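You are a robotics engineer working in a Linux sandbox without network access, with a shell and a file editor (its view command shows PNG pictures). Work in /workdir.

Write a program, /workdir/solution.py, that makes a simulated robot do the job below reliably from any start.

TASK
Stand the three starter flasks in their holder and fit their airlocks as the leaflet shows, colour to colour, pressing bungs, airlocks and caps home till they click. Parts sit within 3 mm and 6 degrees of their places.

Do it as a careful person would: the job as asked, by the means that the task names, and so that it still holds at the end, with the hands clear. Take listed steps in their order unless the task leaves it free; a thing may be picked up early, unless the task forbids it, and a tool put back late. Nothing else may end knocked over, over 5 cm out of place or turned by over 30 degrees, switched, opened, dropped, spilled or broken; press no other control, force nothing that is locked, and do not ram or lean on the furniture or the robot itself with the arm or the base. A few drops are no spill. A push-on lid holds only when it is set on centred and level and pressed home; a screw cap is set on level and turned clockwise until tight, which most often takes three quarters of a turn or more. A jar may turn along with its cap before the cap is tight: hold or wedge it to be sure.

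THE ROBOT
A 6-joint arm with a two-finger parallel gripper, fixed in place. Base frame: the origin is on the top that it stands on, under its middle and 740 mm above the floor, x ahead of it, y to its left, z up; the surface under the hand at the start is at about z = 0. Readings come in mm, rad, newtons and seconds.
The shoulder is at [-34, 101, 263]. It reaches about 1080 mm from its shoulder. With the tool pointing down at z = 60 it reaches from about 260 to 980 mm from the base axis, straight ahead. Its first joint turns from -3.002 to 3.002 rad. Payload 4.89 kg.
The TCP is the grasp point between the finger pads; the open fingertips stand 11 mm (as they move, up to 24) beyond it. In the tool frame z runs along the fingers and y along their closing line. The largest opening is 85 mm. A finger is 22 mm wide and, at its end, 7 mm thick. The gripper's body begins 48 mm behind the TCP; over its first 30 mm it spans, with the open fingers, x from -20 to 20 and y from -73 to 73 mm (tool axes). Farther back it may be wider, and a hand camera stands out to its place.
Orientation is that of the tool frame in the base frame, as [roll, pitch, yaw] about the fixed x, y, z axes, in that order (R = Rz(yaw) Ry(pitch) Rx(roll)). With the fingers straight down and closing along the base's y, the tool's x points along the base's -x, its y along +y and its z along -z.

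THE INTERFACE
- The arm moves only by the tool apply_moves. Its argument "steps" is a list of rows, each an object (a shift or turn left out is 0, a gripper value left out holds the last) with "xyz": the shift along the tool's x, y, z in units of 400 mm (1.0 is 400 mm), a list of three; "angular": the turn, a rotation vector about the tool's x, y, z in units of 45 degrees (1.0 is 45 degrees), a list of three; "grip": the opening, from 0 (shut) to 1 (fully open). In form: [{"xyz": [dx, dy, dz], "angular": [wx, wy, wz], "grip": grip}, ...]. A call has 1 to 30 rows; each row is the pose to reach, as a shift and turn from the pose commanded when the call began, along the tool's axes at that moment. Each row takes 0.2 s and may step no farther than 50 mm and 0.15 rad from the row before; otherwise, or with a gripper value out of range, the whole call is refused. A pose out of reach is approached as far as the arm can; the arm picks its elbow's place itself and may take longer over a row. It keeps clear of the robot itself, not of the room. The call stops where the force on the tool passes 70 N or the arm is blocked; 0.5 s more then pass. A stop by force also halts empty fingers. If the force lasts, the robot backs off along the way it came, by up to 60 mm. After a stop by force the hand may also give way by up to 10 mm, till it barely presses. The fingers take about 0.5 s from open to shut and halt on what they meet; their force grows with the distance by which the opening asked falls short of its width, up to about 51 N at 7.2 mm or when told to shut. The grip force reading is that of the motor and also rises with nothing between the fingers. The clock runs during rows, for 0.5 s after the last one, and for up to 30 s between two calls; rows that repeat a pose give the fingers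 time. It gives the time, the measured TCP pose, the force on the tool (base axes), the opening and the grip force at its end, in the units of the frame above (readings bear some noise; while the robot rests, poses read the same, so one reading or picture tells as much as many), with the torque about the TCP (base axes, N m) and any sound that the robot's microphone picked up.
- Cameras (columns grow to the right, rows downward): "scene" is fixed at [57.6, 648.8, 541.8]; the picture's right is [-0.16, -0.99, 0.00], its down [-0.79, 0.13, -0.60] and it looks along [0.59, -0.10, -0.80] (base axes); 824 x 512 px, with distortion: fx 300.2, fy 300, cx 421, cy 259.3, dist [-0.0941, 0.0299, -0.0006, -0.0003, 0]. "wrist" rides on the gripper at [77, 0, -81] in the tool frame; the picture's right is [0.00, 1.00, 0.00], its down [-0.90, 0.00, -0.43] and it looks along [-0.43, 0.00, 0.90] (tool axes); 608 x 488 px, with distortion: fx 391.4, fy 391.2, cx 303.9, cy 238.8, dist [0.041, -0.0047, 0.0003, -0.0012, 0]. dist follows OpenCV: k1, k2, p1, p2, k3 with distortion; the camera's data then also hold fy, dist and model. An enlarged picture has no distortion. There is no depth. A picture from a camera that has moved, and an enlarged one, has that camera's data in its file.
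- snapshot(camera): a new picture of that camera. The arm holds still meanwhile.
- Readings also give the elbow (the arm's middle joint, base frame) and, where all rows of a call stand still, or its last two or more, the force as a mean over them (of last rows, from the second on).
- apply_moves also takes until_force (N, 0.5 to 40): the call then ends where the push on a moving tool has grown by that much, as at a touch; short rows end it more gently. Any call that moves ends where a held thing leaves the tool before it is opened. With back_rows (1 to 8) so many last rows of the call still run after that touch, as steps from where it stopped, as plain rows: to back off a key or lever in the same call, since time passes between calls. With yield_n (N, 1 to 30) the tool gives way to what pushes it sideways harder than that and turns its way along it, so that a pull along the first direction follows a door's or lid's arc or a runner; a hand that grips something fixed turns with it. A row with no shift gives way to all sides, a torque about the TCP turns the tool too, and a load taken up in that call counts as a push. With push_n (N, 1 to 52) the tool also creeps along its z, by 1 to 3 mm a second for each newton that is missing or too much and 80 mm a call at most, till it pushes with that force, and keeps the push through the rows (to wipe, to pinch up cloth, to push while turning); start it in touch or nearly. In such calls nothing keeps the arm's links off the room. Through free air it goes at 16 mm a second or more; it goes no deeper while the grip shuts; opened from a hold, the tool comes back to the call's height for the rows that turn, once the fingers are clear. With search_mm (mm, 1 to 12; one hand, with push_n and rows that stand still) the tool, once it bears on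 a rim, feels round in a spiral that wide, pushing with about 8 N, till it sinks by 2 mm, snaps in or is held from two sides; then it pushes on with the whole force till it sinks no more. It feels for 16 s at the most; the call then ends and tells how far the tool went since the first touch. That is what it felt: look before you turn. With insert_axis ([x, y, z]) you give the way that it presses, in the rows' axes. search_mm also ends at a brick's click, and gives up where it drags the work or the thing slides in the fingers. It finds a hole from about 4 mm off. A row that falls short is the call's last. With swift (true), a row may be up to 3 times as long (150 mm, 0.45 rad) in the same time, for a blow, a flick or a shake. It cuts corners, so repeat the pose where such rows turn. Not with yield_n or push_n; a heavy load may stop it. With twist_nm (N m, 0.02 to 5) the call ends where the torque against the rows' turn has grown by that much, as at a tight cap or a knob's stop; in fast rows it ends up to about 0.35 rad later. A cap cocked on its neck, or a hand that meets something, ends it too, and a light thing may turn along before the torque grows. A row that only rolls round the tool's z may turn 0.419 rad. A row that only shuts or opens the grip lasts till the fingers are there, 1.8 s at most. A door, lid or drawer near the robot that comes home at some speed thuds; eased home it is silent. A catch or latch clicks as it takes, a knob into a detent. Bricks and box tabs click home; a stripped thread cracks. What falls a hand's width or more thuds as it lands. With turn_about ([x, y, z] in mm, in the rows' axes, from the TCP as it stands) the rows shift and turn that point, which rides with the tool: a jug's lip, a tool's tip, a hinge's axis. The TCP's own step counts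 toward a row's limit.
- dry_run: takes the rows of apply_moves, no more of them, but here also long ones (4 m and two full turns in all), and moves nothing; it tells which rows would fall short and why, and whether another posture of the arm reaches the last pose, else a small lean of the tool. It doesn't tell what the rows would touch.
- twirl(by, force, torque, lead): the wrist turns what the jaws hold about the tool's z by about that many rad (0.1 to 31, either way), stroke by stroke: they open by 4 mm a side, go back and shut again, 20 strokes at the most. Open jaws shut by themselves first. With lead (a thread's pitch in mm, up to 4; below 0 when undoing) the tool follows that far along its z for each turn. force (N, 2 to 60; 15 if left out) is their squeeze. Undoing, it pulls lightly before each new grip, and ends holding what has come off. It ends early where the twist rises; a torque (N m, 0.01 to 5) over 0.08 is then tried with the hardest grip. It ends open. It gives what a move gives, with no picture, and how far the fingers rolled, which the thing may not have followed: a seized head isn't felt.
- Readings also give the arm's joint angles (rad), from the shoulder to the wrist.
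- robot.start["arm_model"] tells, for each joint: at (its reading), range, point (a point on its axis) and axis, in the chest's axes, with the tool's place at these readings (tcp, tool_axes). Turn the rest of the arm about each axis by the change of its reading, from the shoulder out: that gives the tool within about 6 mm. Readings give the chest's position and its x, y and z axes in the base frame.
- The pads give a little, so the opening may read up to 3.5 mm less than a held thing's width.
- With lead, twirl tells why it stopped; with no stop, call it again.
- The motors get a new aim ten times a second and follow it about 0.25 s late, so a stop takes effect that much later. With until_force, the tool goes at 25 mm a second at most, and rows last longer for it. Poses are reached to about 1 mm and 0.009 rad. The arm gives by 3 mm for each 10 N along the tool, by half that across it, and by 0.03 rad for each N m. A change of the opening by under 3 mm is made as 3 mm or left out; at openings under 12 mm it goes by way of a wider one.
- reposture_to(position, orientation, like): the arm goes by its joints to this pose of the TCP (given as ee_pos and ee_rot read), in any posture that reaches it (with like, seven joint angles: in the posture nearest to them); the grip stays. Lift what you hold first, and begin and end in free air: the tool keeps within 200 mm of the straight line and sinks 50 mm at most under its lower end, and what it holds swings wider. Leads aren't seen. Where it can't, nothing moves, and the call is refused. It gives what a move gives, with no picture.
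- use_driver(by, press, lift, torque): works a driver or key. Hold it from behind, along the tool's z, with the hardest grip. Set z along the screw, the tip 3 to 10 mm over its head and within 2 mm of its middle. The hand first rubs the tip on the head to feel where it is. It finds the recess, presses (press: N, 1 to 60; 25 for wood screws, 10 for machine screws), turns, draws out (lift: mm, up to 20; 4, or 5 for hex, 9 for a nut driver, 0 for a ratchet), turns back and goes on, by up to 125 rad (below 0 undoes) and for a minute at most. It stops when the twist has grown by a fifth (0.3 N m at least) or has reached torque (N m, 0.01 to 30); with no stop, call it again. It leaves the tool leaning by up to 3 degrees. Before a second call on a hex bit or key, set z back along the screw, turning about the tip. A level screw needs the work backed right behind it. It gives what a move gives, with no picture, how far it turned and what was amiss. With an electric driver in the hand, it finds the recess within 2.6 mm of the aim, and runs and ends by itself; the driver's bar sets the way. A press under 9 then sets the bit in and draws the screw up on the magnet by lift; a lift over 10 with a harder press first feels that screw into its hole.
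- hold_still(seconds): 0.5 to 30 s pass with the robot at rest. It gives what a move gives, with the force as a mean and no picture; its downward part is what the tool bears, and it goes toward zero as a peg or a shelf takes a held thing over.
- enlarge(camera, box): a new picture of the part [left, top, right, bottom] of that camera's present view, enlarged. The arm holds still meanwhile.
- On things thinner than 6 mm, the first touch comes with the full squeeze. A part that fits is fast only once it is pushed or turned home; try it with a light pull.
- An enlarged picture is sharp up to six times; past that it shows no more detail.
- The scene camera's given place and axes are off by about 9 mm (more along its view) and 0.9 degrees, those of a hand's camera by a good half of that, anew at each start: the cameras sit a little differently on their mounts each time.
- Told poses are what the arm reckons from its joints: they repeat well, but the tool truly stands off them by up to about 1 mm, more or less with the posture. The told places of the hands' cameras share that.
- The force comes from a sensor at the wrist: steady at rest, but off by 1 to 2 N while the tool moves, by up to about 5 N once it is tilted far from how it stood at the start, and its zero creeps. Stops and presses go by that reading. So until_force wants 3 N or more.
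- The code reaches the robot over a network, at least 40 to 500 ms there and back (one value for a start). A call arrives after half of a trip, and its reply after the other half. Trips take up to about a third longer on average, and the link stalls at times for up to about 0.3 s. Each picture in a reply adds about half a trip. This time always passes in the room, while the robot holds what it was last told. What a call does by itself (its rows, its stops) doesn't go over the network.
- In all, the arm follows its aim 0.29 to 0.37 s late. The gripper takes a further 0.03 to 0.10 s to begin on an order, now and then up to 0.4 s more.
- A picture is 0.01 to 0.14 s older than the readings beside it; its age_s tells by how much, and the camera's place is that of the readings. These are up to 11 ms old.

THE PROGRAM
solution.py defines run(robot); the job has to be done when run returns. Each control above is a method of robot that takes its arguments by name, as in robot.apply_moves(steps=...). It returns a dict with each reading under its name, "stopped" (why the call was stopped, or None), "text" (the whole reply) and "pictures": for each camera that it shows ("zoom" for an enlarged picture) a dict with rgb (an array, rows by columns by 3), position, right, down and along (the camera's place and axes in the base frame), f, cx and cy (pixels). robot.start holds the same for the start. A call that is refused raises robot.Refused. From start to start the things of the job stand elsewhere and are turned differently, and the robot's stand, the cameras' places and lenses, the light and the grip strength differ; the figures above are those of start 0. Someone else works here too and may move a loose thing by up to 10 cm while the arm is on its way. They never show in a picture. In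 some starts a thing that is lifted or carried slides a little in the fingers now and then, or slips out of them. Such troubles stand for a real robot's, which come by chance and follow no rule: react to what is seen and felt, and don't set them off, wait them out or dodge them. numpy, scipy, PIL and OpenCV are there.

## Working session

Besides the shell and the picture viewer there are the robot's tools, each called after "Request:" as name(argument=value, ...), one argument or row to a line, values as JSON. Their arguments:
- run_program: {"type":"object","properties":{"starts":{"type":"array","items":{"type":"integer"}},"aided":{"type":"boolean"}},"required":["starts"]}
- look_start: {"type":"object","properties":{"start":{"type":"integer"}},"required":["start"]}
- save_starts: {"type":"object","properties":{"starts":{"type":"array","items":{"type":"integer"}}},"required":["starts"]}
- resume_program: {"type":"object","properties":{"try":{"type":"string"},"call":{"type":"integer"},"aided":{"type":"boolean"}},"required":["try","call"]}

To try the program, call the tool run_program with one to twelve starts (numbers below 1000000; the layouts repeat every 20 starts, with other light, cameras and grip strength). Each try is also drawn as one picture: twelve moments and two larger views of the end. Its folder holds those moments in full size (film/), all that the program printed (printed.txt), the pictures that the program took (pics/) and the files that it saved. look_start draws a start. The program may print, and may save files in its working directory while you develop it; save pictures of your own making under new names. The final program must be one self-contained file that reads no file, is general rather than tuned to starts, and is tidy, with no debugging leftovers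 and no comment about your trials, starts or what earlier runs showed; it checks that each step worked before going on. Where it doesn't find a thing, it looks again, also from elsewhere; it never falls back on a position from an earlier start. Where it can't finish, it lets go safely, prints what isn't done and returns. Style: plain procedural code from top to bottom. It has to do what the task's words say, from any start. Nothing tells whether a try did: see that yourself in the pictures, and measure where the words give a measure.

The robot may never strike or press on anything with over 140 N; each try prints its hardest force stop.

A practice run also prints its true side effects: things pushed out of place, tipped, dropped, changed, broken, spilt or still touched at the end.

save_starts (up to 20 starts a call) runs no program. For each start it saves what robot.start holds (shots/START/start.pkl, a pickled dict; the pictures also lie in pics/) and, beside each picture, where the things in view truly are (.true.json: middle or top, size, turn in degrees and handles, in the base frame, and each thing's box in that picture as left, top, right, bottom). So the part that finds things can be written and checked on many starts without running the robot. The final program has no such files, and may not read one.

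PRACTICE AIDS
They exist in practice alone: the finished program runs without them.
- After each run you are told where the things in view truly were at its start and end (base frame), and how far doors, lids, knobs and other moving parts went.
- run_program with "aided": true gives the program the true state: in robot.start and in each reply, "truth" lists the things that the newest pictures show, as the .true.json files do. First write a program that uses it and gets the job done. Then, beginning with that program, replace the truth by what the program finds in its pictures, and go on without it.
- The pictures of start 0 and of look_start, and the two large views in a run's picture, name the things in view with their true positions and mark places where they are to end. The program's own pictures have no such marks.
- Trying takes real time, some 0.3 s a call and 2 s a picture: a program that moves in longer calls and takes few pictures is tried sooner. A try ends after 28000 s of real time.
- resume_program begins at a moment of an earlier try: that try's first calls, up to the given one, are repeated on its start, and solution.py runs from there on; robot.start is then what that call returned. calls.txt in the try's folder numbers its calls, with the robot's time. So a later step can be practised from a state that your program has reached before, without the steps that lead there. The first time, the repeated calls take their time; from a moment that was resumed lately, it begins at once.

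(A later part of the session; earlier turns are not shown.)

Request:
run_program(
  starts=[1000,1007,1012,1013,1014,1015,1016,1017,1018,1019,1021,1023],
  aided=true,
)

```text
start 1000: the program ran to its end; ended at 521 s after 317 calls; force stops 1, the hardest at 70 N; side effects: none; picture: runs/073_start1000/film.png
truly, at the start (base frame, mm): red taped flask middle [356.0, 443.0, 70.0], turned -66.0 degrees; white airlock bell middle [353.0, 734.0, 21.0], turned -94.0 degrees; yellow taped flask middle [47.0, 234.0, 70.0], turned -85.0 degrees; white airlock bell middle [189.0, 725.0, 21.0], turned 113.0 degrees; blue taped flask middle [353.0, 239.0, 70.0], turned -109.0 degrees; white airlock bell middle [251.0, 834.0, 21.0], turned 175.0 degrees; red bung middle [306.0, 884.0, 16.0], turned -151.0 degrees; red banded airlock middle [28.0, 585.0, 17.0], turned -156.0 degrees; red dust cap middle [115.0, 710.0, 6.0], turned 88.0 degrees; yellow bung middle [125.0, 875.0, 16.0], turned -176.0 degrees; yellow banded airlock middle [66.0, 433.0, 17.0], turned -171.0 degrees; yellow dust cap middle [180.0, 780.0, 6.0], turned -75.0 degrees; blue bung middle [89.0, 615.0, 16.0], turned -131.0 degrees; blue banded airlock middle [196.0, 611.0, 25.0], turned -57.0 degrees; blue dust cap middle [191.0, 851.0, 6.0], turned 75.0 degrees
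truly, at the end (base frame, mm): red taped flask middle [194.0, 383.0, 76.0], turned -62.0 degrees; white airlock bell middle [194.0, 382.0, 185.0], turned -101.0 degrees; yellow taped flask middle [190.0, 494.0, 79.0], turned -169.0 degrees; white airlock bell middle [191.0, 599.0, 185.0], turned 110.0 degrees; blue taped flask middle [192.0, 598.0, 76.0], turned -56.0 degrees; white airlock bell middle [184.0, 504.0, 187.0], turned 172.0 degrees; red bung middle [194.0, 383.0, 142.0], turned -69.0 degrees; red banded airlock middle [194.0, 383.0, 177.0], turned 30.0 degrees; red dust cap middle [194.0, 383.0, 221.0], turned 64.0 degrees; yellow bung middle [187.0, 498.0, 145.0], turned 163.0 degrees; yellow banded airlock middle [186.0, 501.0, 180.0], turned -44.0 degrees; yellow dust cap middle [184.0, 504.0, 223.0], turned -83.0 degrees; blue bung middle [192.0, 598.0, 142.0], turned -136.0 degrees; blue banded airlock middle [192.0, 598.0, 177.0], turned -54.0 degrees; blue dust cap middle [192.0, 598.0, 221.0], turned 67.0 degrees
blue flask: there is no room to take it
END red tilt 0 [6.0, 146.0] centre in holder [ 0.9 -2.4 76. ] est [ 1.  -2.5 76.2]
END yellow tilt 5 [4.0, 153.0] centre in holder [ 3.9  1.6 79. ] est [ 4.   0.9 78.9]
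END blue tilt 0 [6.0, 146.0] centre in holder [-0.1 -0.4 76. ] est [ 0.  -0.9 76. ]
cpu 59
All three flasks stand in the holder with their airlocks fitted.

start 1007: the program ran to its end; ended at 522 s after 287 calls; force stops 0; side effects: none; picture: runs/073_start1007/film.png
truly, at the start (base frame, mm): red taped flask middle [281.0, 426.0, 70.0], turned 117.0 degrees; white airlock bell middle [317.0, 689.0, 21.0], turned -64.0 degrees; yellow taped flask middle [107.0, 292.0, 70.0], turned 91.0 degrees; white airlock bell middle [211.0, 817.0, 21.0], turned -80.0 degrees; blue taped flask middle [-5.0, 458.0, 70.0], turned 36.0 degrees; white airlock bell middle [-199.0, 721.0, 21.0], turned 72.0 degrees; red bung middle [230.0, 573.0, 17.0], turned -34.0 degrees; red banded airlock middle [292.0, 773.0, 17.0], turned 173.0 degrees; red dust cap middle [-3.0, 696.0, 6.0], turned 165.0 degrees; yellow bung middle [25.0, 980.0, 16.0], turned -142.0 degrees; yellow banded airlock middle [-118.0, 904.0, 17.0], turned 152.0 degrees; yellow dust cap middle [109.0, 761.0, 6.0], turned -109.0 degrees; blue bung middle [95.0, 886.0, 16.0], turned 71.0 degrees; blue banded airlock middle [18.0, 599.0, 17.0], turned -93.0 degrees; blue dust cap middle [116.0, 964.0, 6.0], turned -55.0 degrees; long dip tube middle [206.0, -108.0, 128.0], turned 90.0 degrees
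truly, at the end (base frame, mm): red taped flask middle [144.0, 431.0, 76.0], turned 129.0 degrees; white airlock bell middle [143.0, 647.0, 185.0], turned -51.0 degrees; yellow taped flask middle [141.0, 543.0, 78.0], turned 14.0 degrees; white airlock bell middle [136.0, 549.0, 187.0], turned -78.0 degrees; blue taped flask middle [142.0, 648.0, 76.0], turned 32.0 degrees; white airlock bell middle [144.0, 430.0, 185.0], turned 59.0 degrees; red bung middle [144.0, 431.0, 142.0], turned -3.0 degrees; red banded airlock middle [144.0, 431.0, 177.0], turned -37.0 degrees; red dust cap middle [144.0, 431.0, 221.0], turned 149.0 degrees; yellow bung middle [138.0, 547.0, 144.0], turned -79.0 degrees; yellow banded airlock middle [136.0, 549.0, 179.0], turned -129.0 degrees; yellow dust cap middle [134.0, 552.0, 223.0], turned -124.0 degrees; blue bung middle [142.0, 648.0, 142.0], turned 66.0 degrees; blue banded airlock middle [142.0, 648.0, 177.0], turned 164.0 degrees; blue dust cap middle [142.0, 648.0, 221.0], turned 20.0 degrees
END red tilt 0 [6.0, 146.0] centre in holder [-0.6 -1.  76. ] est [-1.9 -2.  75.2]
END yellow tilt 4 [4.0, 153.0] centre in holder [ 3.4  2.  78. ] est [ 2.6  1.5 78.6]
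END blue tilt 0 [6.0, 146.0] centre in holder [ 0.4  1.1 76. ] est [-0.6  0.2 75.2]
cpu 53
All three flasks stand in the holder with their airlocks fitted.

start 1012: the program ran to its end; ended at 492 s after 289 calls; force stops 0; side effects: none; picture: runs/073_start1012/film.png
truly, at the start (base frame, mm): red taped flask middle [379.0, -129.0, 70.0], turned -18.0 degrees; white airlock bell middle [247.0, -755.0, 21.0], turned 67.0 degrees; yellow taped flask middle [389.0, -364.0, 70.0], turned -9.0 degrees; white airlock bell middle [555.0, -692.0, 21.0], turned 112.0 degrees; blue taped flask middle [109.0, -275.0, 70.0], turned 76.0 degrees; white airlock bell middle [360.0, -470.0, 21.0], turned 0.0 degrees; red bung middle [501.0, -645.0, 16.0], turned 103.0 degrees; red banded airlock middle [215.0, -705.0, 17.0], turned -89.0 degrees; red dust cap middle [374.0, -264.0, 6.0], turned -159.0 degrees; yellow bung middle [218.0, -599.0, 16.0], turned -172.0 degrees; yellow banded airlock middle [414.0, -496.0, 17.0], turned -34.0 degrees; yellow dust cap middle [298.0, -605.0, 6.0], turned -103.0 degrees; blue bung middle [93.0, -720.0, 16.0], turned 92.0 degrees; blue banded airlock middle [327.0, -710.0, 17.0], turned -108.0 degrees; blue dust cap middle [113.0, -420.0, 6.0], turned 2.0 degrees; airlock leaflet middle [592.0, -291.0, 133.0], turned -88.0 degrees
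truly, at the end (base frame, mm): red taped flask middle [257.0, -233.0, 76.0], turned -21.0 degrees; white airlock bell middle [258.0, -449.0, 185.0], turned 79.0 degrees; yellow taped flask middle [259.0, -343.0, 78.0], turned -32.0 degrees; white airlock bell middle [265.0, -350.0, 187.0], turned 98.0 degrees; blue taped flask middle [258.0, -449.0, 76.0], turned 103.0 degrees; white airlock bell middle [257.0, -234.0, 185.0], turned -2.0 degrees; red bung middle [257.0, -233.0, 142.0], turned 74.0 degrees; red banded airlock middle [257.0, -233.0, 177.0], turned -23.0 degrees; red dust cap middle [257.0, -233.0, 221.0], turned -166.0 degrees; yellow bung middle [263.0, -347.0, 144.0], turned -165.0 degrees; yellow banded airlock middle [265.0, -349.0, 179.0], turned -154.0 degrees; yellow dust cap middle [267.0, -352.0, 223.0], turned -140.0 degrees; blue bung middle [258.0, -449.0, 142.0], turned 105.0 degrees; blue banded airlock middle [258.0, -449.0, 177.0], turned -113.0 degrees; blue dust cap middle [258.0, -449.0, 221.0], turned 40.0 degrees; airlock leaflet middle [592.0, -291.0, 133.0], turned -88.0 degrees
END red tilt 0 [6.0, 146.0] centre in holder [ 0.9 -0.3 76. ] est [ 0.5 -0.4 76.2]
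END yellow tilt 4 [5.0, 152.0] centre in holder [ 2.9  1.8 78. ] est [ 3.2  1.6 78.4]
END blue tilt 0 [6.0, 146.0] centre in holder [ 0.9  0.9 76. ] est [ 0.5  0.6 75.8]
cpu 52
All three flasks stand in the holder with their airlocks fitted.

start 1013: the program ran to its end; ended at 522 s after 305 calls; force stops 0; side effects: none; picture: runs/073_start1013/film.png
truly, at the start (base frame, mm): red taped flask middle [454.0, -373.0, 70.0], turned 126.0 degrees; white airlock bell middle [853.0, -164.0, 21.0], turned 16.0 degrees; yellow taped flask middle [347.0, -58.0, 70.0], turned 53.0 degrees; white airlock bell middle [583.0, -59.0, 21.0], turned -167.0 degrees; blue taped flask middle [249.0, -245.0, 70.0], turned -23.0 degrees; white airlock bell middle [861.0, -274.0, 21.0], turned 100.0 degrees; red bung middle [680.0, -389.0, 16.0], turned 139.0 degrees; red banded airlock middle [658.0, -45.0, 17.0], turned -41.0 degrees; red dust cap middle [663.0, -299.0, 6.0], turned -72.0 degrees; yellow bung middle [824.0, -409.0, 16.0], turned 103.0 degrees; yellow banded airlock middle [691.0, -133.0, 17.0], turned 74.0 degrees; yellow dust cap middle [779.0, -340.0, 6.0], turned 35.0 degrees; blue bung middle [728.0, -211.0, 16.0], turned -170.0 degrees; blue banded airlock middle [806.0, -90.0, 17.0], turned 172.0 degrees; blue dust cap middle [841.0, 59.0, 6.0], turned -59.0 degrees; airlock leaflet middle [487.0, 129.0, 133.0], turned -4.0 degrees
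truly, at the end (base frame, mm): red taped flask middle [382.0, -193.0, 76.0], turned 131.0 degrees; white airlock bell middle [501.0, -187.0, 187.0], turned -3.0 degrees; yellow taped flask middle [494.0, -192.0, 78.0], turned 171.0 degrees; white airlock bell middle [381.0, -193.0, 185.0], turned 47.0 degrees; blue taped flask middle [598.0, -193.0, 76.0], turned -14.0 degrees; white airlock bell middle [598.0, -192.0, 185.0], turned 86.0 degrees; red bung middle [382.0, -193.0, 142.0], turned 177.0 degrees; red banded airlock middle [382.0, -193.0, 177.0], turned -141.0 degrees; red dust cap middle [382.0, -193.0, 221.0], turned -42.0 degrees; yellow bung middle [498.0, -189.0, 144.0], turned 105.0 degrees; yellow banded airlock middle [500.0, -187.0, 179.0], turned -102.0 degrees; yellow dust cap middle [503.0, -185.0, 223.0], turned 35.0 degrees; blue bung middle [598.0, -193.0, 142.0], turned -179.0 degrees; blue banded airlock middle [598.0, -193.0, 177.0], turned -135.0 degrees; blue dust cap middle [598.0, -193.0, 221.0], turned -36.0 degrees
yellow flask: the arm was stopped on its way (stopped in row 4: the held thing left the tool; the commanded pose is now the measured one)
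END red tilt 0 [6.0, 146.0] centre in holder [ 0.1 -1.1 76. ] est [-0.4 -0.3 75.4]
END yellow tilt 4 [4.0, 153.0] centre in holder [ 4.1 -0.4 78. ] est [ 3.1  0.8 78.2]
END blue tilt 0 [6.0, 146.0] centre in holder [ 0.1 -1.7 76. ] est [-0.2 -0.8 75.2]
cpu 64
All three flasks stand in the holder with their airlocks fitted.

start 1014: the program ran to its end; ended at 549 s after 310 calls; force stops 0; side effects: none; picture: runs/073_start1014/film.png
truly, at the start (base frame, mm): red taped flask middle [280.0, 293.0, 70.0], turned -144.0 degrees; white airlock bell middle [39.0, 632.0, 21.0], turned -114.0 degrees; yellow taped flask middle [10.0, 472.0, 70.0], turned 58.0 degrees; white airlock bell middle [17.0, 562.0, 21.0], turned -154.0 degrees; blue taped flask middle [126.0, 236.0, 70.0], turned 70.0 degrees; white airlock bell middle [279.0, 775.0, 21.0], turned -34.0 degrees; red bung middle [75.0, 934.0, 16.0], turned -167.0 degrees; red banded airlock middle [164.0, 646.0, 25.0], turned -125.0 degrees; red dust cap middle [111.0, 787.0, 6.0], turned 4.0 degrees; yellow bung middle [191.0, 808.0, 16.0], turned -64.0 degrees; yellow banded airlock middle [324.0, 659.0, 17.0], turned 38.0 degrees; yellow dust cap middle [-148.0, 853.0, 6.0], turned 8.0 degrees; blue bung middle [163.0, 914.0, 16.0], turned -62.0 degrees; blue banded airlock middle [32.0, 766.0, 17.0], turned -172.0 degrees; blue dust cap middle [375.0, 812.0, 6.0], turned -44.0 degrees
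truly, at the end (base frame, mm): red taped flask middle [145.0, 430.0, 76.0], turned -116.0 degrees; white airlock bell middle [145.0, 429.0, 185.0], turned -131.0 degrees; yellow taped flask middle [141.0, 543.0, 78.0], turned 59.0 degrees; white airlock bell middle [135.0, 550.0, 187.0], turned -151.0 degrees; blue taped flask middle [143.0, 648.0, 76.0], turned 147.0 degrees; white airlock bell middle [142.0, 649.0, 185.0], turned -25.0 degrees; red bung middle [145.0, 430.0, 142.0], turned -92.0 degrees; red banded airlock middle [145.0, 430.0, 177.0], turned -90.0 degrees; red dust cap middle [145.0, 430.0, 221.0], turned 34.0 degrees; yellow bung middle [138.0, 547.0, 144.0], turned -64.0 degrees; yellow banded airlock middle [136.0, 549.0, 179.0], turned -6.0 degrees; yellow dust cap middle [134.0, 552.0, 223.0], turned -14.0 degrees; blue bung middle [143.0, 648.0, 142.0], turned -9.0 degrees; blue banded airlock middle [143.0, 648.0, 177.0], turned -37.0 degrees; blue dust cap middle [143.0, 648.0, 221.0], turned -36.0 degrees
red cap: the fingers did not take it
END red tilt 0 [6.0, 146.0] centre in holder [-0.9 -2.3 76. ] est [-1.5 -1.8 75.8]
END yellow tilt 4 [5.0, 152.0] centre in holder [ 4.1  1.8 78. ] est [ 3.7  2.1 78.6]
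END blue tilt 0 [6.0, 146.0] centre in holder [ 1.1 -0.  76. ] est [-0.2  0.5 75.7]
cpu 59
All three flasks stand in the holder with their airlocks fitted.

start 1015: the program ran to its end; ended at 543 s after 314 calls; force stops 0; side effects: none; picture: runs/073_start1015/film.png
truly, at the start (base frame, mm): red taped flask middle [447.0, 385.0, 70.0], turned -64.0 degrees; white airlock bell middle [138.0, 962.0, 21.0], turned 99.0 degrees; yellow taped flask middle [118.0, 437.0, 70.0], turned 105.0 degrees; white airlock bell middle [333.0, 545.0, 21.0], turned -144.0 degrees; blue taped flask middle [267.0, 169.0, 70.0], turned 116.0 degrees; white airlock bell middle [105.0, 707.0, 21.0], turned -54.0 degrees; red bung middle [185.0, 845.0, 16.0], turned -90.0 degrees; red banded airlock middle [-33.0, 869.0, 17.0], turned -174.0 degrees; red dust cap middle [109.0, 623.0, 6.0], turned -146.0 degrees; yellow bung middle [318.0, 917.0, 16.0], turned 63.0 degrees; yellow banded airlock middle [231.0, 630.0, 25.0], turned 110.0 degrees; yellow dust cap middle [164.0, 778.0, 6.0], turned -161.0 degrees; blue bung middle [124.0, 539.0, 16.0], turned 143.0 degrees; blue banded airlock middle [352.0, 779.0, 17.0], turned 113.0 degrees; blue dust cap middle [446.0, 836.0, 6.0], turned -22.0 degrees; long dip tube middle [306.0, -108.0, 128.0], turned 90.0 degrees
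truly, at the end (base frame, mm): red taped flask middle [244.0, 434.0, 76.0], turned -44.0 degrees; white airlock bell middle [237.0, 551.0, 187.0], turned 17.0 degrees; yellow taped flask middle [242.0, 544.0, 78.0], turned 104.0 degrees; white airlock bell middle [243.0, 650.0, 185.0], turned -132.0 degrees; blue taped flask middle [242.0, 649.0, 76.0], turned 58.0 degrees; white airlock bell middle [243.0, 433.0, 185.0], turned -79.0 degrees; red bung middle [244.0, 434.0, 142.0], turned -112.0 degrees; red banded airlock middle [244.0, 434.0, 177.0], turned 36.0 degrees; red dust cap middle [244.0, 434.0, 221.0], turned -174.0 degrees; yellow bung middle [239.0, 548.0, 144.0], turned 107.0 degrees; yellow banded airlock middle [237.0, 550.0, 179.0], turned -12.0 degrees; yellow dust cap middle [236.0, 553.0, 223.0], turned -162.0 degrees; blue bung middle [242.0, 649.0, 142.0], turned 137.0 degrees; blue banded airlock middle [242.0, 649.0, 177.0], turned -10.0 degrees; blue dust cap middle [242.0, 649.0, 221.0], turned 39.0 degrees
END red tilt 0 [6.0, 146.0] centre in holder [ 1.6 -1.2 76. ] est [ 2.4 -1.2 75.7]
END yellow tilt 4 [4.0, 152.0] centre in holder [ 3.6  0.8 78. ] est [ 4.4  0.4 78.6]
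END blue tilt 0 [6.0, 146.0] centre in holder [ 0.6  0.8 76. ] est [ 1.2 -0.  75.7]
cpu 57
All three flasks stand in the holder with their airlocks fitted.

start 1016: the program ran to its end; ended at 543 s after 316 calls; force stops 0; side effects: none; picture: runs/073_start1016/film.png
truly, at the start (base frame, mm): red taped flask middle [373.0, 252.0, 70.0], turned -106.0 degrees; white airlock bell middle [109.0, 917.0, 21.0], turned 95.0 degrees; yellow taped flask middle [49.0, 553.0, 70.0], turned 83.0 degrees; white airlock bell middle [16.0, 691.0, 21.0], turned -10.0 degrees; blue taped flask middle [52.0, 396.0, 70.0], turned -71.0 degrees; white airlock bell middle [262.0, 860.0, 21.0], turned -73.0 degrees; red bung middle [71.0, 651.0, 16.0], turned 25.0 degrees; red banded airlock middle [114.0, 837.0, 17.0], turned -87.0 degrees; red dust cap middle [310.0, 620.0, 6.0], turned 147.0 degrees; yellow bung middle [132.0, 778.0, 16.0], turned -10.0 degrees; yellow banded airlock middle [70.0, 717.0, 17.0], turned 92.0 degrees; yellow dust cap middle [297.0, 743.0, 6.0], turned -147.0 degrees; blue bung middle [410.0, 943.0, 16.0], turned -180.0 degrees; blue banded airlock middle [237.0, 807.0, 17.0], turned 125.0 degrees; blue dust cap middle [103.0, 873.0, 6.0], turned -86.0 degrees; long dip tube middle [256.0, -108.0, 128.0], turned 90.0 degrees
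truly, at the end (base frame, mm): red taped flask middle [193.0, 432.0, 76.0], turned -63.0 degrees; white airlock bell middle [191.0, 432.0, 185.0], turned 133.0 degrees; yellow taped flask middle [191.0, 543.0, 79.0], turned 59.0 degrees; white airlock bell middle [186.0, 549.0, 187.0], turned -21.0 degrees; blue taped flask middle [193.0, 647.0, 76.0], turned -82.0 degrees; white airlock bell middle [193.0, 648.0, 185.0], turned -76.0 degrees; red bung middle [193.0, 432.0, 142.0], turned 1.0 degrees; red banded airlock middle [193.0, 432.0, 177.0], turned -86.0 degrees; red dust cap middle [193.0, 432.0, 221.0], turned 177.0 degrees; yellow bung middle [188.0, 547.0, 144.0], turned -17.0 degrees; yellow banded airlock middle [186.0, 549.0, 179.0], turned 85.0 degrees; yellow dust cap middle [183.0, 552.0, 223.0], turned -154.0 degrees; blue bung middle [193.0, 647.0, 142.0], turned 75.0 degrees; blue banded airlock middle [193.0, 647.0, 177.0], turned 168.0 degrees; blue dust cap middle [193.0, 647.0, 221.0], turned -145.0 degrees
red flask: the fingers did not take it
yellow airlock: there is no room to take it
END red tilt 0 [6.0, 146.0] centre in holder [-0.  -0.6 76. ] est [ 0.5 -0.1 76. ]
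END yellow tilt 4 [5.0, 152.0] centre in holder [ 3.   1.5 79. ] est [ 3.7  1.6 78.7]
END blue tilt 0 [6.0, 146.0] centre in holder [-1.  -0.4 76. ] est [ 0.2  0.7 75.6]
cpu 60
All three flasks stand in the holder with their airlocks fitted.

start 1017: the program ran to its end; ended at 491 s after 281 calls; force stops 0; side effects: none; picture: runs/073_start1017/film.png
truly, at the start (base frame, mm): red taped flask middle [-6.0, 394.0, 70.0], turned 9.0 degrees; white airlock bell middle [337.0, 773.0, 21.0], turned -2.0 degrees; yellow taped flask middle [129.0, 314.0, 70.0], turned 72.0 degrees; white airlock bell middle [174.0, 932.0, 21.0], turned -174.0 degrees; blue taped flask middle [-34.0, 225.0, 70.0], turned 94.0 degrees; white airlock bell middle [229.0, 754.0, 21.0], turned 131.0 degrees; red bung middle [169.0, 875.0, 16.0], turned 176.0 degrees; red banded airlock middle [58.0, 655.0, 17.0], turned 155.0 degrees; red dust cap middle [-22.0, 587.0, 6.0], turned -170.0 degrees; yellow bung middle [121.0, 803.0, 16.0], turned -29.0 degrees; yellow banded airlock middle [-41.0, 717.0, 17.0], turned 71.0 degrees; yellow dust cap middle [385.0, 655.0, 6.0], turned 56.0 degrees; blue bung middle [232.0, 452.0, 16.0], turned -45.0 degrees; blue banded airlock middle [-11.0, 496.0, 17.0], turned -22.0 degrees; blue dust cap middle [-200.0, 897.0, 6.0], turned 19.0 degrees; airlock leaflet middle [-191.0, 540.0, 133.0], turned 90.0 degrees
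truly, at the end (base frame, mm): red taped flask middle [143.0, 431.0, 76.0], turned -9.0 degrees; white airlock bell middle [139.0, 552.0, 187.0], turned 7.0 degrees; yellow taped flask middle [142.0, 544.0, 78.0], turned 149.0 degrees; white airlock bell middle [142.0, 649.0, 185.0], turned -95.0 degrees; blue taped flask middle [143.0, 649.0, 76.0], turned 12.0 degrees; white airlock bell middle [143.0, 431.0, 185.0], turned 116.0 degrees; red bung middle [143.0, 431.0, 142.0], turned 162.0 degrees; red banded airlock middle [143.0, 431.0, 177.0], turned 43.0 degrees; red dust cap middle [143.0, 431.0, 221.0], turned 153.0 degrees; yellow bung middle [140.0, 549.0, 144.0], turned -33.0 degrees; yellow banded airlock middle [138.0, 551.0, 179.0], turned 0.0 degrees; yellow dust cap middle [137.0, 554.0, 223.0], turned 71.0 degrees; blue bung middle [143.0, 649.0, 142.0], turned -60.0 degrees; blue banded airlock middle [143.0, 649.0, 177.0], turned -7.0 degrees; blue dust cap middle [143.0, 649.0, 221.0], turned 86.0 degrees
END red tilt 0 [6.0, 146.0] centre in holder [-1.3  0.1 76. ] est [-1.  -0.2 76.2]
END yellow tilt 4 [4.0, 153.0] centre in holder [ 3.7  1.1 78. ] est [ 4.2  1.  78.2]
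END blue tilt 0 [6.0, 146.0] centre in holder [ 0.7  0.2 76. ] est [ 0.6  0.6 75.9]
cpu 55
All three flasks stand in the holder with their airlocks fitted.

start 1018: the program ran to its end; ended at 466 s after 307 calls; force stops 0; side effects: none; picture: runs/073_start1018/film.png
truly, at the start (base frame, mm): red taped flask middle [298.0, 501.0, 70.0], turned -26.0 degrees; white airlock bell middle [148.0, 751.0, 21.0], turned -94.0 degrees; yellow taped flask middle [-9.0, 361.0, 70.0], turned 6.0 degrees; white airlock bell middle [184.0, 855.0, 21.0], turned -180.0 degrees; blue taped flask middle [134.0, 172.0, 70.0], turned 64.0 degrees; white airlock bell middle [-24.0, 537.0, 21.0], turned -44.0 degrees; red bung middle [46.0, 877.0, 16.0], turned -12.0 degrees; red banded airlock middle [-164.0, 730.0, 17.0], turned 119.0 degrees; red dust cap middle [273.0, 667.0, 6.0], turned 1.0 degrees; yellow bung middle [200.0, 797.0, 16.0], turned -7.0 degrees; yellow banded airlock middle [-35.0, 832.0, 55.0], turned 95.0 degrees; yellow dust cap middle [-11.0, 606.0, 6.0], turned -39.0 degrees; blue bung middle [19.0, 474.0, 16.0], turned 95.0 degrees; blue banded airlock middle [363.0, 725.0, 17.0], turned 17.0 degrees; blue dust cap middle [276.0, 823.0, 6.0], turned -136.0 degrees; airlock leaflet middle [-186.0, 449.0, 133.0], turned 88.0 degrees
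truly, at the end (base frame, mm): red taped flask middle [145.0, 381.0, 76.0], turned -21.0 degrees; white airlock bell middle [144.0, 597.0, 185.0], turned -105.0 degrees; yellow taped flask middle [141.0, 494.0, 79.0], turned -10.0 degrees; white airlock bell middle [137.0, 501.0, 187.0], turned 173.0 degrees; blue taped flask middle [144.0, 598.0, 76.0], turned -14.0 degrees; white airlock bell middle [145.0, 380.0, 185.0], turned -83.0 degrees; red bung middle [145.0, 381.0, 142.0], turned -34.0 degrees; red banded airlock middle [145.0, 381.0, 177.0], turned 162.0 degrees; red dust cap middle [145.0, 381.0, 221.0], turned 1.0 degrees; yellow bung middle [138.0, 498.0, 144.0], turned -2.0 degrees; yellow banded airlock middle [137.0, 500.0, 179.0], turned 73.0 degrees; yellow dust cap middle [135.0, 503.0, 223.0], turned -47.0 degrees; blue bung middle [144.0, 598.0, 142.0], turned 89.0 degrees; blue banded airlock middle [144.0, 598.0, 177.0], turned 28.0 degrees; blue dust cap middle [144.0, 598.0, 221.0], turned -136.0 degrees
END red tilt 0 [6.0, 146.0] centre in holder [-0.6 -1.4 76. ] est [-1.4 -1.9 75.7]
END yellow tilt 5 [4.0, 153.0] centre in holder [ 4.4  2.5 79. ] est [ 3.7  1.1 78.8]
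END blue tilt 0 [6.0, 146.0] centre in holder [ 0.4 -0.6 76. ] est [ 0.  -0.4 75.9]
cpu 45
All three flasks stand in the holder with their airlocks fitted.

start 1019: the program ran to its end; ended at 552 s after 317 calls; force stops 0; side effects: none; picture: runs/073_start1019/film.png
truly, at the start (base frame, mm): red taped flask middle [184.0, 307.0, 70.0], turned -8.0 degrees; white airlock bell middle [147.0, 768.0, 21.0], turned -46.0 degrees; yellow taped flask middle [361.0, 371.0, 70.0], turned -40.0 degrees; white airlock bell middle [16.0, 680.0, 21.0], turned -5.0 degrees; blue taped flask middle [56.0, 205.0, 70.0], turned 127.0 degrees; white airlock bell middle [243.0, 776.0, 21.0], turned 59.0 degrees; red bung middle [434.0, 830.0, 16.0], turned 86.0 degrees; red banded airlock middle [263.0, 933.0, 17.0], turned -27.0 degrees; red dust cap middle [381.0, 551.0, 6.0], turned 50.0 degrees; yellow bung middle [328.0, 829.0, 16.0], turned -52.0 degrees; yellow banded airlock middle [107.0, 470.0, 23.0], turned 167.0 degrees; yellow dust cap middle [411.0, 710.0, 6.0], turned 67.0 degrees; blue bung middle [122.0, 925.0, 16.0], turned 131.0 degrees; blue banded airlock middle [204.0, 668.0, 25.0], turned 5.0 degrees; blue dust cap middle [-154.0, 739.0, 6.0], turned -42.0 degrees; airlock leaflet middle [-129.0, 464.0, 133.0], turned 90.0 degrees
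truly, at the end (base frame, mm): red taped flask middle [194.0, 431.0, 76.0], turned 4.0 degrees; white airlock bell middle [187.0, 549.0, 187.0], turned -70.0 degrees; yellow taped flask middle [192.0, 544.0, 78.0], turned -9.0 degrees; white airlock bell middle [194.0, 648.0, 185.0], turned -15.0 degrees; blue taped flask middle [193.0, 648.0, 76.0], turned 33.0 degrees; white airlock bell middle [195.0, 431.0, 185.0], turned 42.0 degrees; red bung middle [194.0, 431.0, 142.0], turned 86.0 degrees; red banded airlock middle [194.0, 431.0, 177.0], turned -41.0 degrees; red dust cap middle [194.0, 431.0, 221.0], turned 57.0 degrees; yellow bung middle [189.0, 548.0, 144.0], turned -50.0 degrees; yellow banded airlock middle [187.0, 550.0, 179.0], turned -24.0 degrees; yellow dust cap middle [186.0, 553.0, 223.0], turned 82.0 degrees; blue bung middle [193.0, 648.0, 142.0], turned 70.0 degrees; blue banded airlock middle [193.0, 648.0, 177.0], turned -138.0 degrees; blue dust cap middle [193.0, 648.0, 221.0], turned -34.0 degrees
blue flask: the fingers did not take it
END red tilt 0 [6.0, 146.0] centre in holder [-0.2 -0.6 76. ] est [-0.8 -0.9 75.2]
END yellow tilt 4 [4.0, 153.0] centre in holder [ 4.8  1.5 78. ] est [ 3.4  1.4 78.5]
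END blue tilt 0 [6.0, 146.0] centre in holder [ 0.8  0.5 76. ] est [-0.2 -0.2 75.7]
cpu 58
All three flasks stand in the holder with their airlocks fitted.

start 1021: the program ran to its end; ended at 507 s after 292 calls; force stops 0; side effects: none; picture: runs/073_start1021/film.png
truly, at the start (base frame, mm): red taped flask middle [1093.0, -148.0, 70.0], turned -129.0 degrees; white airlock bell middle [798.0, -151.0, 21.0], turned -102.0 degrees; yellow taped flask middle [945.0, -374.0, 70.0], turned -95.0 degrees; white airlock bell middle [573.0, -144.0, 21.0], turned -166.0 degrees; blue taped flask middle [771.0, -21.0, 70.0], turned 78.0 degrees; white airlock bell middle [709.0, -391.0, 21.0], turned 94.0 degrees; red bung middle [398.0, -164.0, 16.0], turned -30.0 degrees; red banded airlock middle [497.0, -213.0, 17.0], turned 162.0 degrees; red dust cap middle [397.0, -265.0, 6.0], turned 17.0 degrees; yellow bung middle [648.0, -366.0, 16.0], turned -7.0 degrees; yellow banded airlock middle [805.0, -349.0, 22.0], turned -48.0 degrees; yellow dust cap middle [654.0, -120.0, 6.0], turned 107.0 degrees; blue bung middle [547.0, -526.0, 16.0], turned -122.0 degrees; blue banded airlock middle [521.0, -318.0, 17.0], turned 95.0 degrees; blue dust cap middle [407.0, -347.0, 6.0], turned 23.0 degrees
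truly, at the end (base frame, mm): red taped flask middle [868.0, -256.0, 76.0], turned -86.0 degrees; white airlock bell middle [652.0, -257.0, 185.0], turned -102.0 degrees; yellow taped flask middle [757.0, -259.0, 78.0], turned 149.0 degrees; white airlock bell middle [751.0, -265.0, 187.0], turned -172.0 degrees; blue taped flask middle [651.0, -257.0, 76.0], turned 53.0 degrees; white airlock bell middle [867.0, -258.0, 185.0], turned 115.0 degrees; red bung middle [868.0, -256.0, 142.0], turned -13.0 degrees; red banded airlock middle [868.0, -256.0, 177.0], turned 107.0 degrees; red dust cap middle [868.0, -256.0, 221.0], turned 50.0 degrees; yellow bung middle [753.0, -263.0, 144.0], turned 5.0 degrees; yellow banded airlock middle [751.0, -265.0, 179.0], turned 97.0 degrees; yellow dust cap middle [749.0, -267.0, 223.0], turned 100.0 degrees; blue bung middle [651.0, -257.0, 142.0], turned -100.0 degrees; blue banded airlock middle [651.0, -257.0, 177.0], turned 135.0 degrees; blue dust cap middle [651.0, -257.0, 221.0], turned 45.0 degrees
END red tilt 0 [6.0, 146.0] centre in holder [-0.7 -1.6 76. ] est [-0.2 -1.1 75.7]
END yellow tilt 4 [5.0, 152.0] centre in holder [ 2.3  1.4 78. ] est [ 3.   1.4 78.1]
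END blue tilt 0 [6.0, 146.0] centre in holder [ 0.3 -0.5 76. ] est [ 0.6 -0.5 75.4]
cpu 53
All three flasks stand in the holder with their airlocks fitted.

start 1023: the program ran to its end; ended at 556 s after 311 calls; force stops 0; side effects: none; picture: runs/073_start1023/film.png
truly, at the start (base frame, mm): red taped flask middle [322.0, 475.0, 70.0], turned -90.0 degrees; white airlock bell middle [324.0, 753.0, 21.0], turned 43.0 degrees; yellow taped flask middle [42.0, 406.0, 70.0], turned 128.0 degrees; white airlock bell middle [95.0, 698.0, 21.0], turned 109.0 degrees; blue taped flask middle [75.0, 220.0, 70.0], turned -52.0 degrees; white airlock bell middle [342.0, 707.0, 21.0], turned -31.0 degrees; red bung middle [134.0, 807.0, 16.0], turned -111.0 degrees; red banded airlock middle [-160.0, 856.0, 17.0], turned 125.0 degrees; red dust cap middle [84.0, 532.0, 6.0], turned 19.0 degrees; yellow bung middle [237.0, 810.0, 16.0], turned 20.0 degrees; yellow banded airlock middle [-12.0, 570.0, 17.0], turned 172.0 degrees; yellow dust cap middle [368.0, 625.0, 6.0], turned 26.0 degrees; blue bung middle [149.0, 720.0, 16.0], turned -104.0 degrees; blue banded airlock middle [193.0, 609.0, 25.0], turned -94.0 degrees; blue dust cap middle [110.0, 879.0, 6.0], turned 166.0 degrees; airlock leaflet middle [-141.0, 490.0, 133.0], turned 90.0 degrees
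truly, at the end (base frame, mm): red taped flask middle [195.0, 384.0, 76.0], turned -86.0 degrees; white airlock bell middle [187.0, 503.0, 187.0], turned 36.0 degrees; yellow taped flask middle [192.0, 494.0, 78.0], turned 126.0 degrees; white airlock bell middle [195.0, 385.0, 185.0], turned 113.0 degrees; blue taped flask middle [193.0, 598.0, 76.0], turned 12.0 degrees; white airlock bell middle [194.0, 599.0, 185.0], turned -28.0 degrees; red bung middle [195.0, 384.0, 142.0], turned -136.0 degrees; red banded airlock middle [195.0, 384.0, 177.0], turned 43.0 degrees; red dust cap middle [195.0, 384.0, 221.0], turned 2.0 degrees; yellow bung middle [189.0, 498.0, 144.0], turned 13.0 degrees; yellow banded airlock middle [187.0, 500.0, 179.0], turned -39.0 degrees; yellow dust cap middle [185.0, 503.0, 223.0], turned 34.0 degrees; blue bung middle [193.0, 598.0, 142.0], turned -112.0 degrees; blue banded airlock middle [193.0, 598.0, 177.0], turned -17.0 degrees; blue dust cap middle [193.0, 598.0, 221.0], turned 151.0 degrees
red cap: the fingers did not take it
END red tilt 0 [6.0, 146.0] centre in holder [ 1.2 -2.3 76. ] est [ 1.1 -2.3 75.7]
END yellow tilt 4 [5.0, 152.0] centre in holder [ 3.2  0.7 78. ] est [ 3.8  0.8 78.2]
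END blue tilt 0 [6.0, 146.0] centre in holder [-0.8 -0.3 76. ] est [-0.5 -0.4 75.7]
cpu 55
All three flasks stand in the holder with their airlocks fitted.
```

```bash
cd /workdir; ls -tr tmp/x_*.py dev/x_*.py dev/e*.py | tr '\n' ' '; echo; ls *.md notes* tmp/*.md 2>/dev/null; grep -n -B6 -A3 "force on\|70 N\|stopped in" runs/073_start1000/full.txt | cut -c1-250 | grep -v until_force | head -20; grep -n "F \[.*[-\ ][67][0-9]\.[0-9]" runs/073_start1000/full.txt | cut -c1-250
```

```text
dev/e1.py dev/e2.py dev/e3.py dev/x_shapes.py dev/x_survey.py dev/x_exp.py tmp/x_h33.py tmp/x_probe.py tmp/x_press.py tmp/x_press2.py tmp/x_scan.py tmp/x_flasks.py tmp/x_scan2.py tmp/x_tuck.py tmp/x_nudge.py tmp/x_yellow.py tmp/x_drop.py tmp/x_text.py tmp/x_rock.py tmp/x_stress.py tmp/x_surv.py 
20-    23 t60.9 n2  p [196.5 597.4  79.6] off [ 0.5 -0.4  0.3] F [ 1.  -0.4  0.5] T [0.08, 0.13, 0.01] w 52.1  
22-    25 t64.9 n1  p [203.2 594.7  45. ] off [ 0.4 -0.4  0.2] F [ 0.9 -0.3  0.3] T [0.05, 0.11, 0.01] w 33.9  
23-    26 t66.2 n3  p [203.2 594.8  91.2] off [ 0.4 -0.3  0.4] F [ 1.   0.4 -0.7] T [-0.04, 0.11, -0.04] w 33.9 h [171.7 652.1  74.1]  
24-    27 t71.1 n19  p [357.7 278.8  83. ] off [-0.  -0.2  0.3] F [-0.4  2.2 -0.4] T [-0.14, -0.08, 0.07] w 33.9 h [408.5 318.7  63.1]  
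25-  load 28: shift [0.3 0.2 0.3] turn [-0.1 33.7  0. ] [blue airlock est [369.2 288.1  53.2] tilt 56.2 err [0.2 0.1 0.2] true tilt 56 z [11.0, 96.0]]
26:    29 t73.6 n5  p [350.  271.8  51.2] off [0. 0. 0.] F [ 0.9 -0.8 -0.9] T [0.15, 0.06, 0.1] w 33.9 h [409.1 318.4  34.5]  stopped in row 5: the force on the tool passed its limit at 
28-    31 t76.9 n1  p [349.6 272.9  33.9] off [ 0.1  0.1 -0.1] F [-0.1 -0.6  0.3] T [0.07, -0.04, 0.02] w 51.5  
29-    32 t78.6 n5  p [364.1 282.7 101.7] off [-0.  -0.8  0.1] F [ 0.9 -0.7 -0.1] T [0.09, 0.11, 0.04] w 51.5  
30-  look 33: moved 99 [blue airlock est [378.1 282.3  17. ] tilt 90.0 err [0.1 0.3 0. ] true tilt 90 z [-7.0, 42.0]]
--
134-    108 t206.3 n1  p [ 90.3 615.2  45.3] off [0.5 0.5 2.1] F [-0.1 -0.6  3.1] T [-0.03, -0.03, 0.02] w 30.0  
135-    109 t207.7 n3  p [ 90.2 614.6  90.4] off [ 0.4 -0.1  1.2] F [-0.3  0.4 -1.1] T [-0.05, -0.05, -0.01] w 30.0 h [ 89.8 614.6  45.1]  
136-    110 t210.2 n8  p [191.1 596.4 218.8] off [ 0.1 -0.2  1.5] F [-0.4  0.7 -0.9] T [-0.08, -0.05, 0.01] w 30.0 h [191.  596.7 173.5]  
137-  load 111: shift [ 0.8 -0.  -1.2] turn [ 0.1 -0.   0.1] [blue bung est [190.1 596.4 190.4] tilt 0.7 err [0.1 0.4 1.4] true tilt 0 z [173.0, 206.0]] [blue flask est [191.6 597.6  76. ] tilt 0.4 err [ 0.6 -0.4  0. ] true tilt 0 z [6.0, 146.0]]
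138-    112 t212.3 n2  p [192.2 597.  195.6] off [-0.1 -0.2  1.7] F [ 0.1  0.4 -0.7] T [-0.04, 0.0, 0.01] w 37.5 h [190.9 597.3 151.5]  
140-    114 t215.7 n1  p [192.7 597.8 171.7] off [-0.1  0.1  2.6] F [-0.3 -0.3  6.3] T [-0.13, 0.08, 0.01] w 38.1 h [191.7 598.1 127.6]  
141-    115 t216.6 n1  p [192.6 598.  171.6] off [-0.1  0.4  5.9] F [-1.1 -2.5 13. ] T [-0.17, 0.11, -0.01] w 38.1 h [191.6 598.3 127.5]  
142-    116 t217.5 n1  p [192.7 597.7 170.6] off [0.2 0.7 8.7] F [-2.4 -2.4 20.7] T [-0.21, 0.13, -0.01] w 38.1 h [191.7 598.  126.5] snap 
--
154-    125 t228.6 n1  p [125.4 875.8  46. ] off [1.  0.5 1.6] F [ 1.6 -0.7  2.3] T [-0.01, -0.07, 0.01] w 30.5  
23:    26 t66.2 n3  p [203.2 594.8  91.2] off [ 0.4 -0.3  0.4] F [ 1.   0.4 -0.7] T [-0.04, 0.11, -0.04] w 33.9 h [171.7 652.1  74.1]  
24:    27 t71.1 n19  p [357.7 278.8  83. ] off [-0.  -0.2  0.3] F [-0.4  2.2 -0.4] T [-0.14, -0.08, 0.07] w 33.9 h [408.5 318.7  63.1]  
221:    183 t314.9 n3  p [ 66.3 455.7  76.9] off [ 1.3 -0.4  0.6] F [ 0.3  1.3 -1.6] T [-0.2, 0.04, -0.01] w 33.9 h [ 68.5 386.8  63.1]  
```

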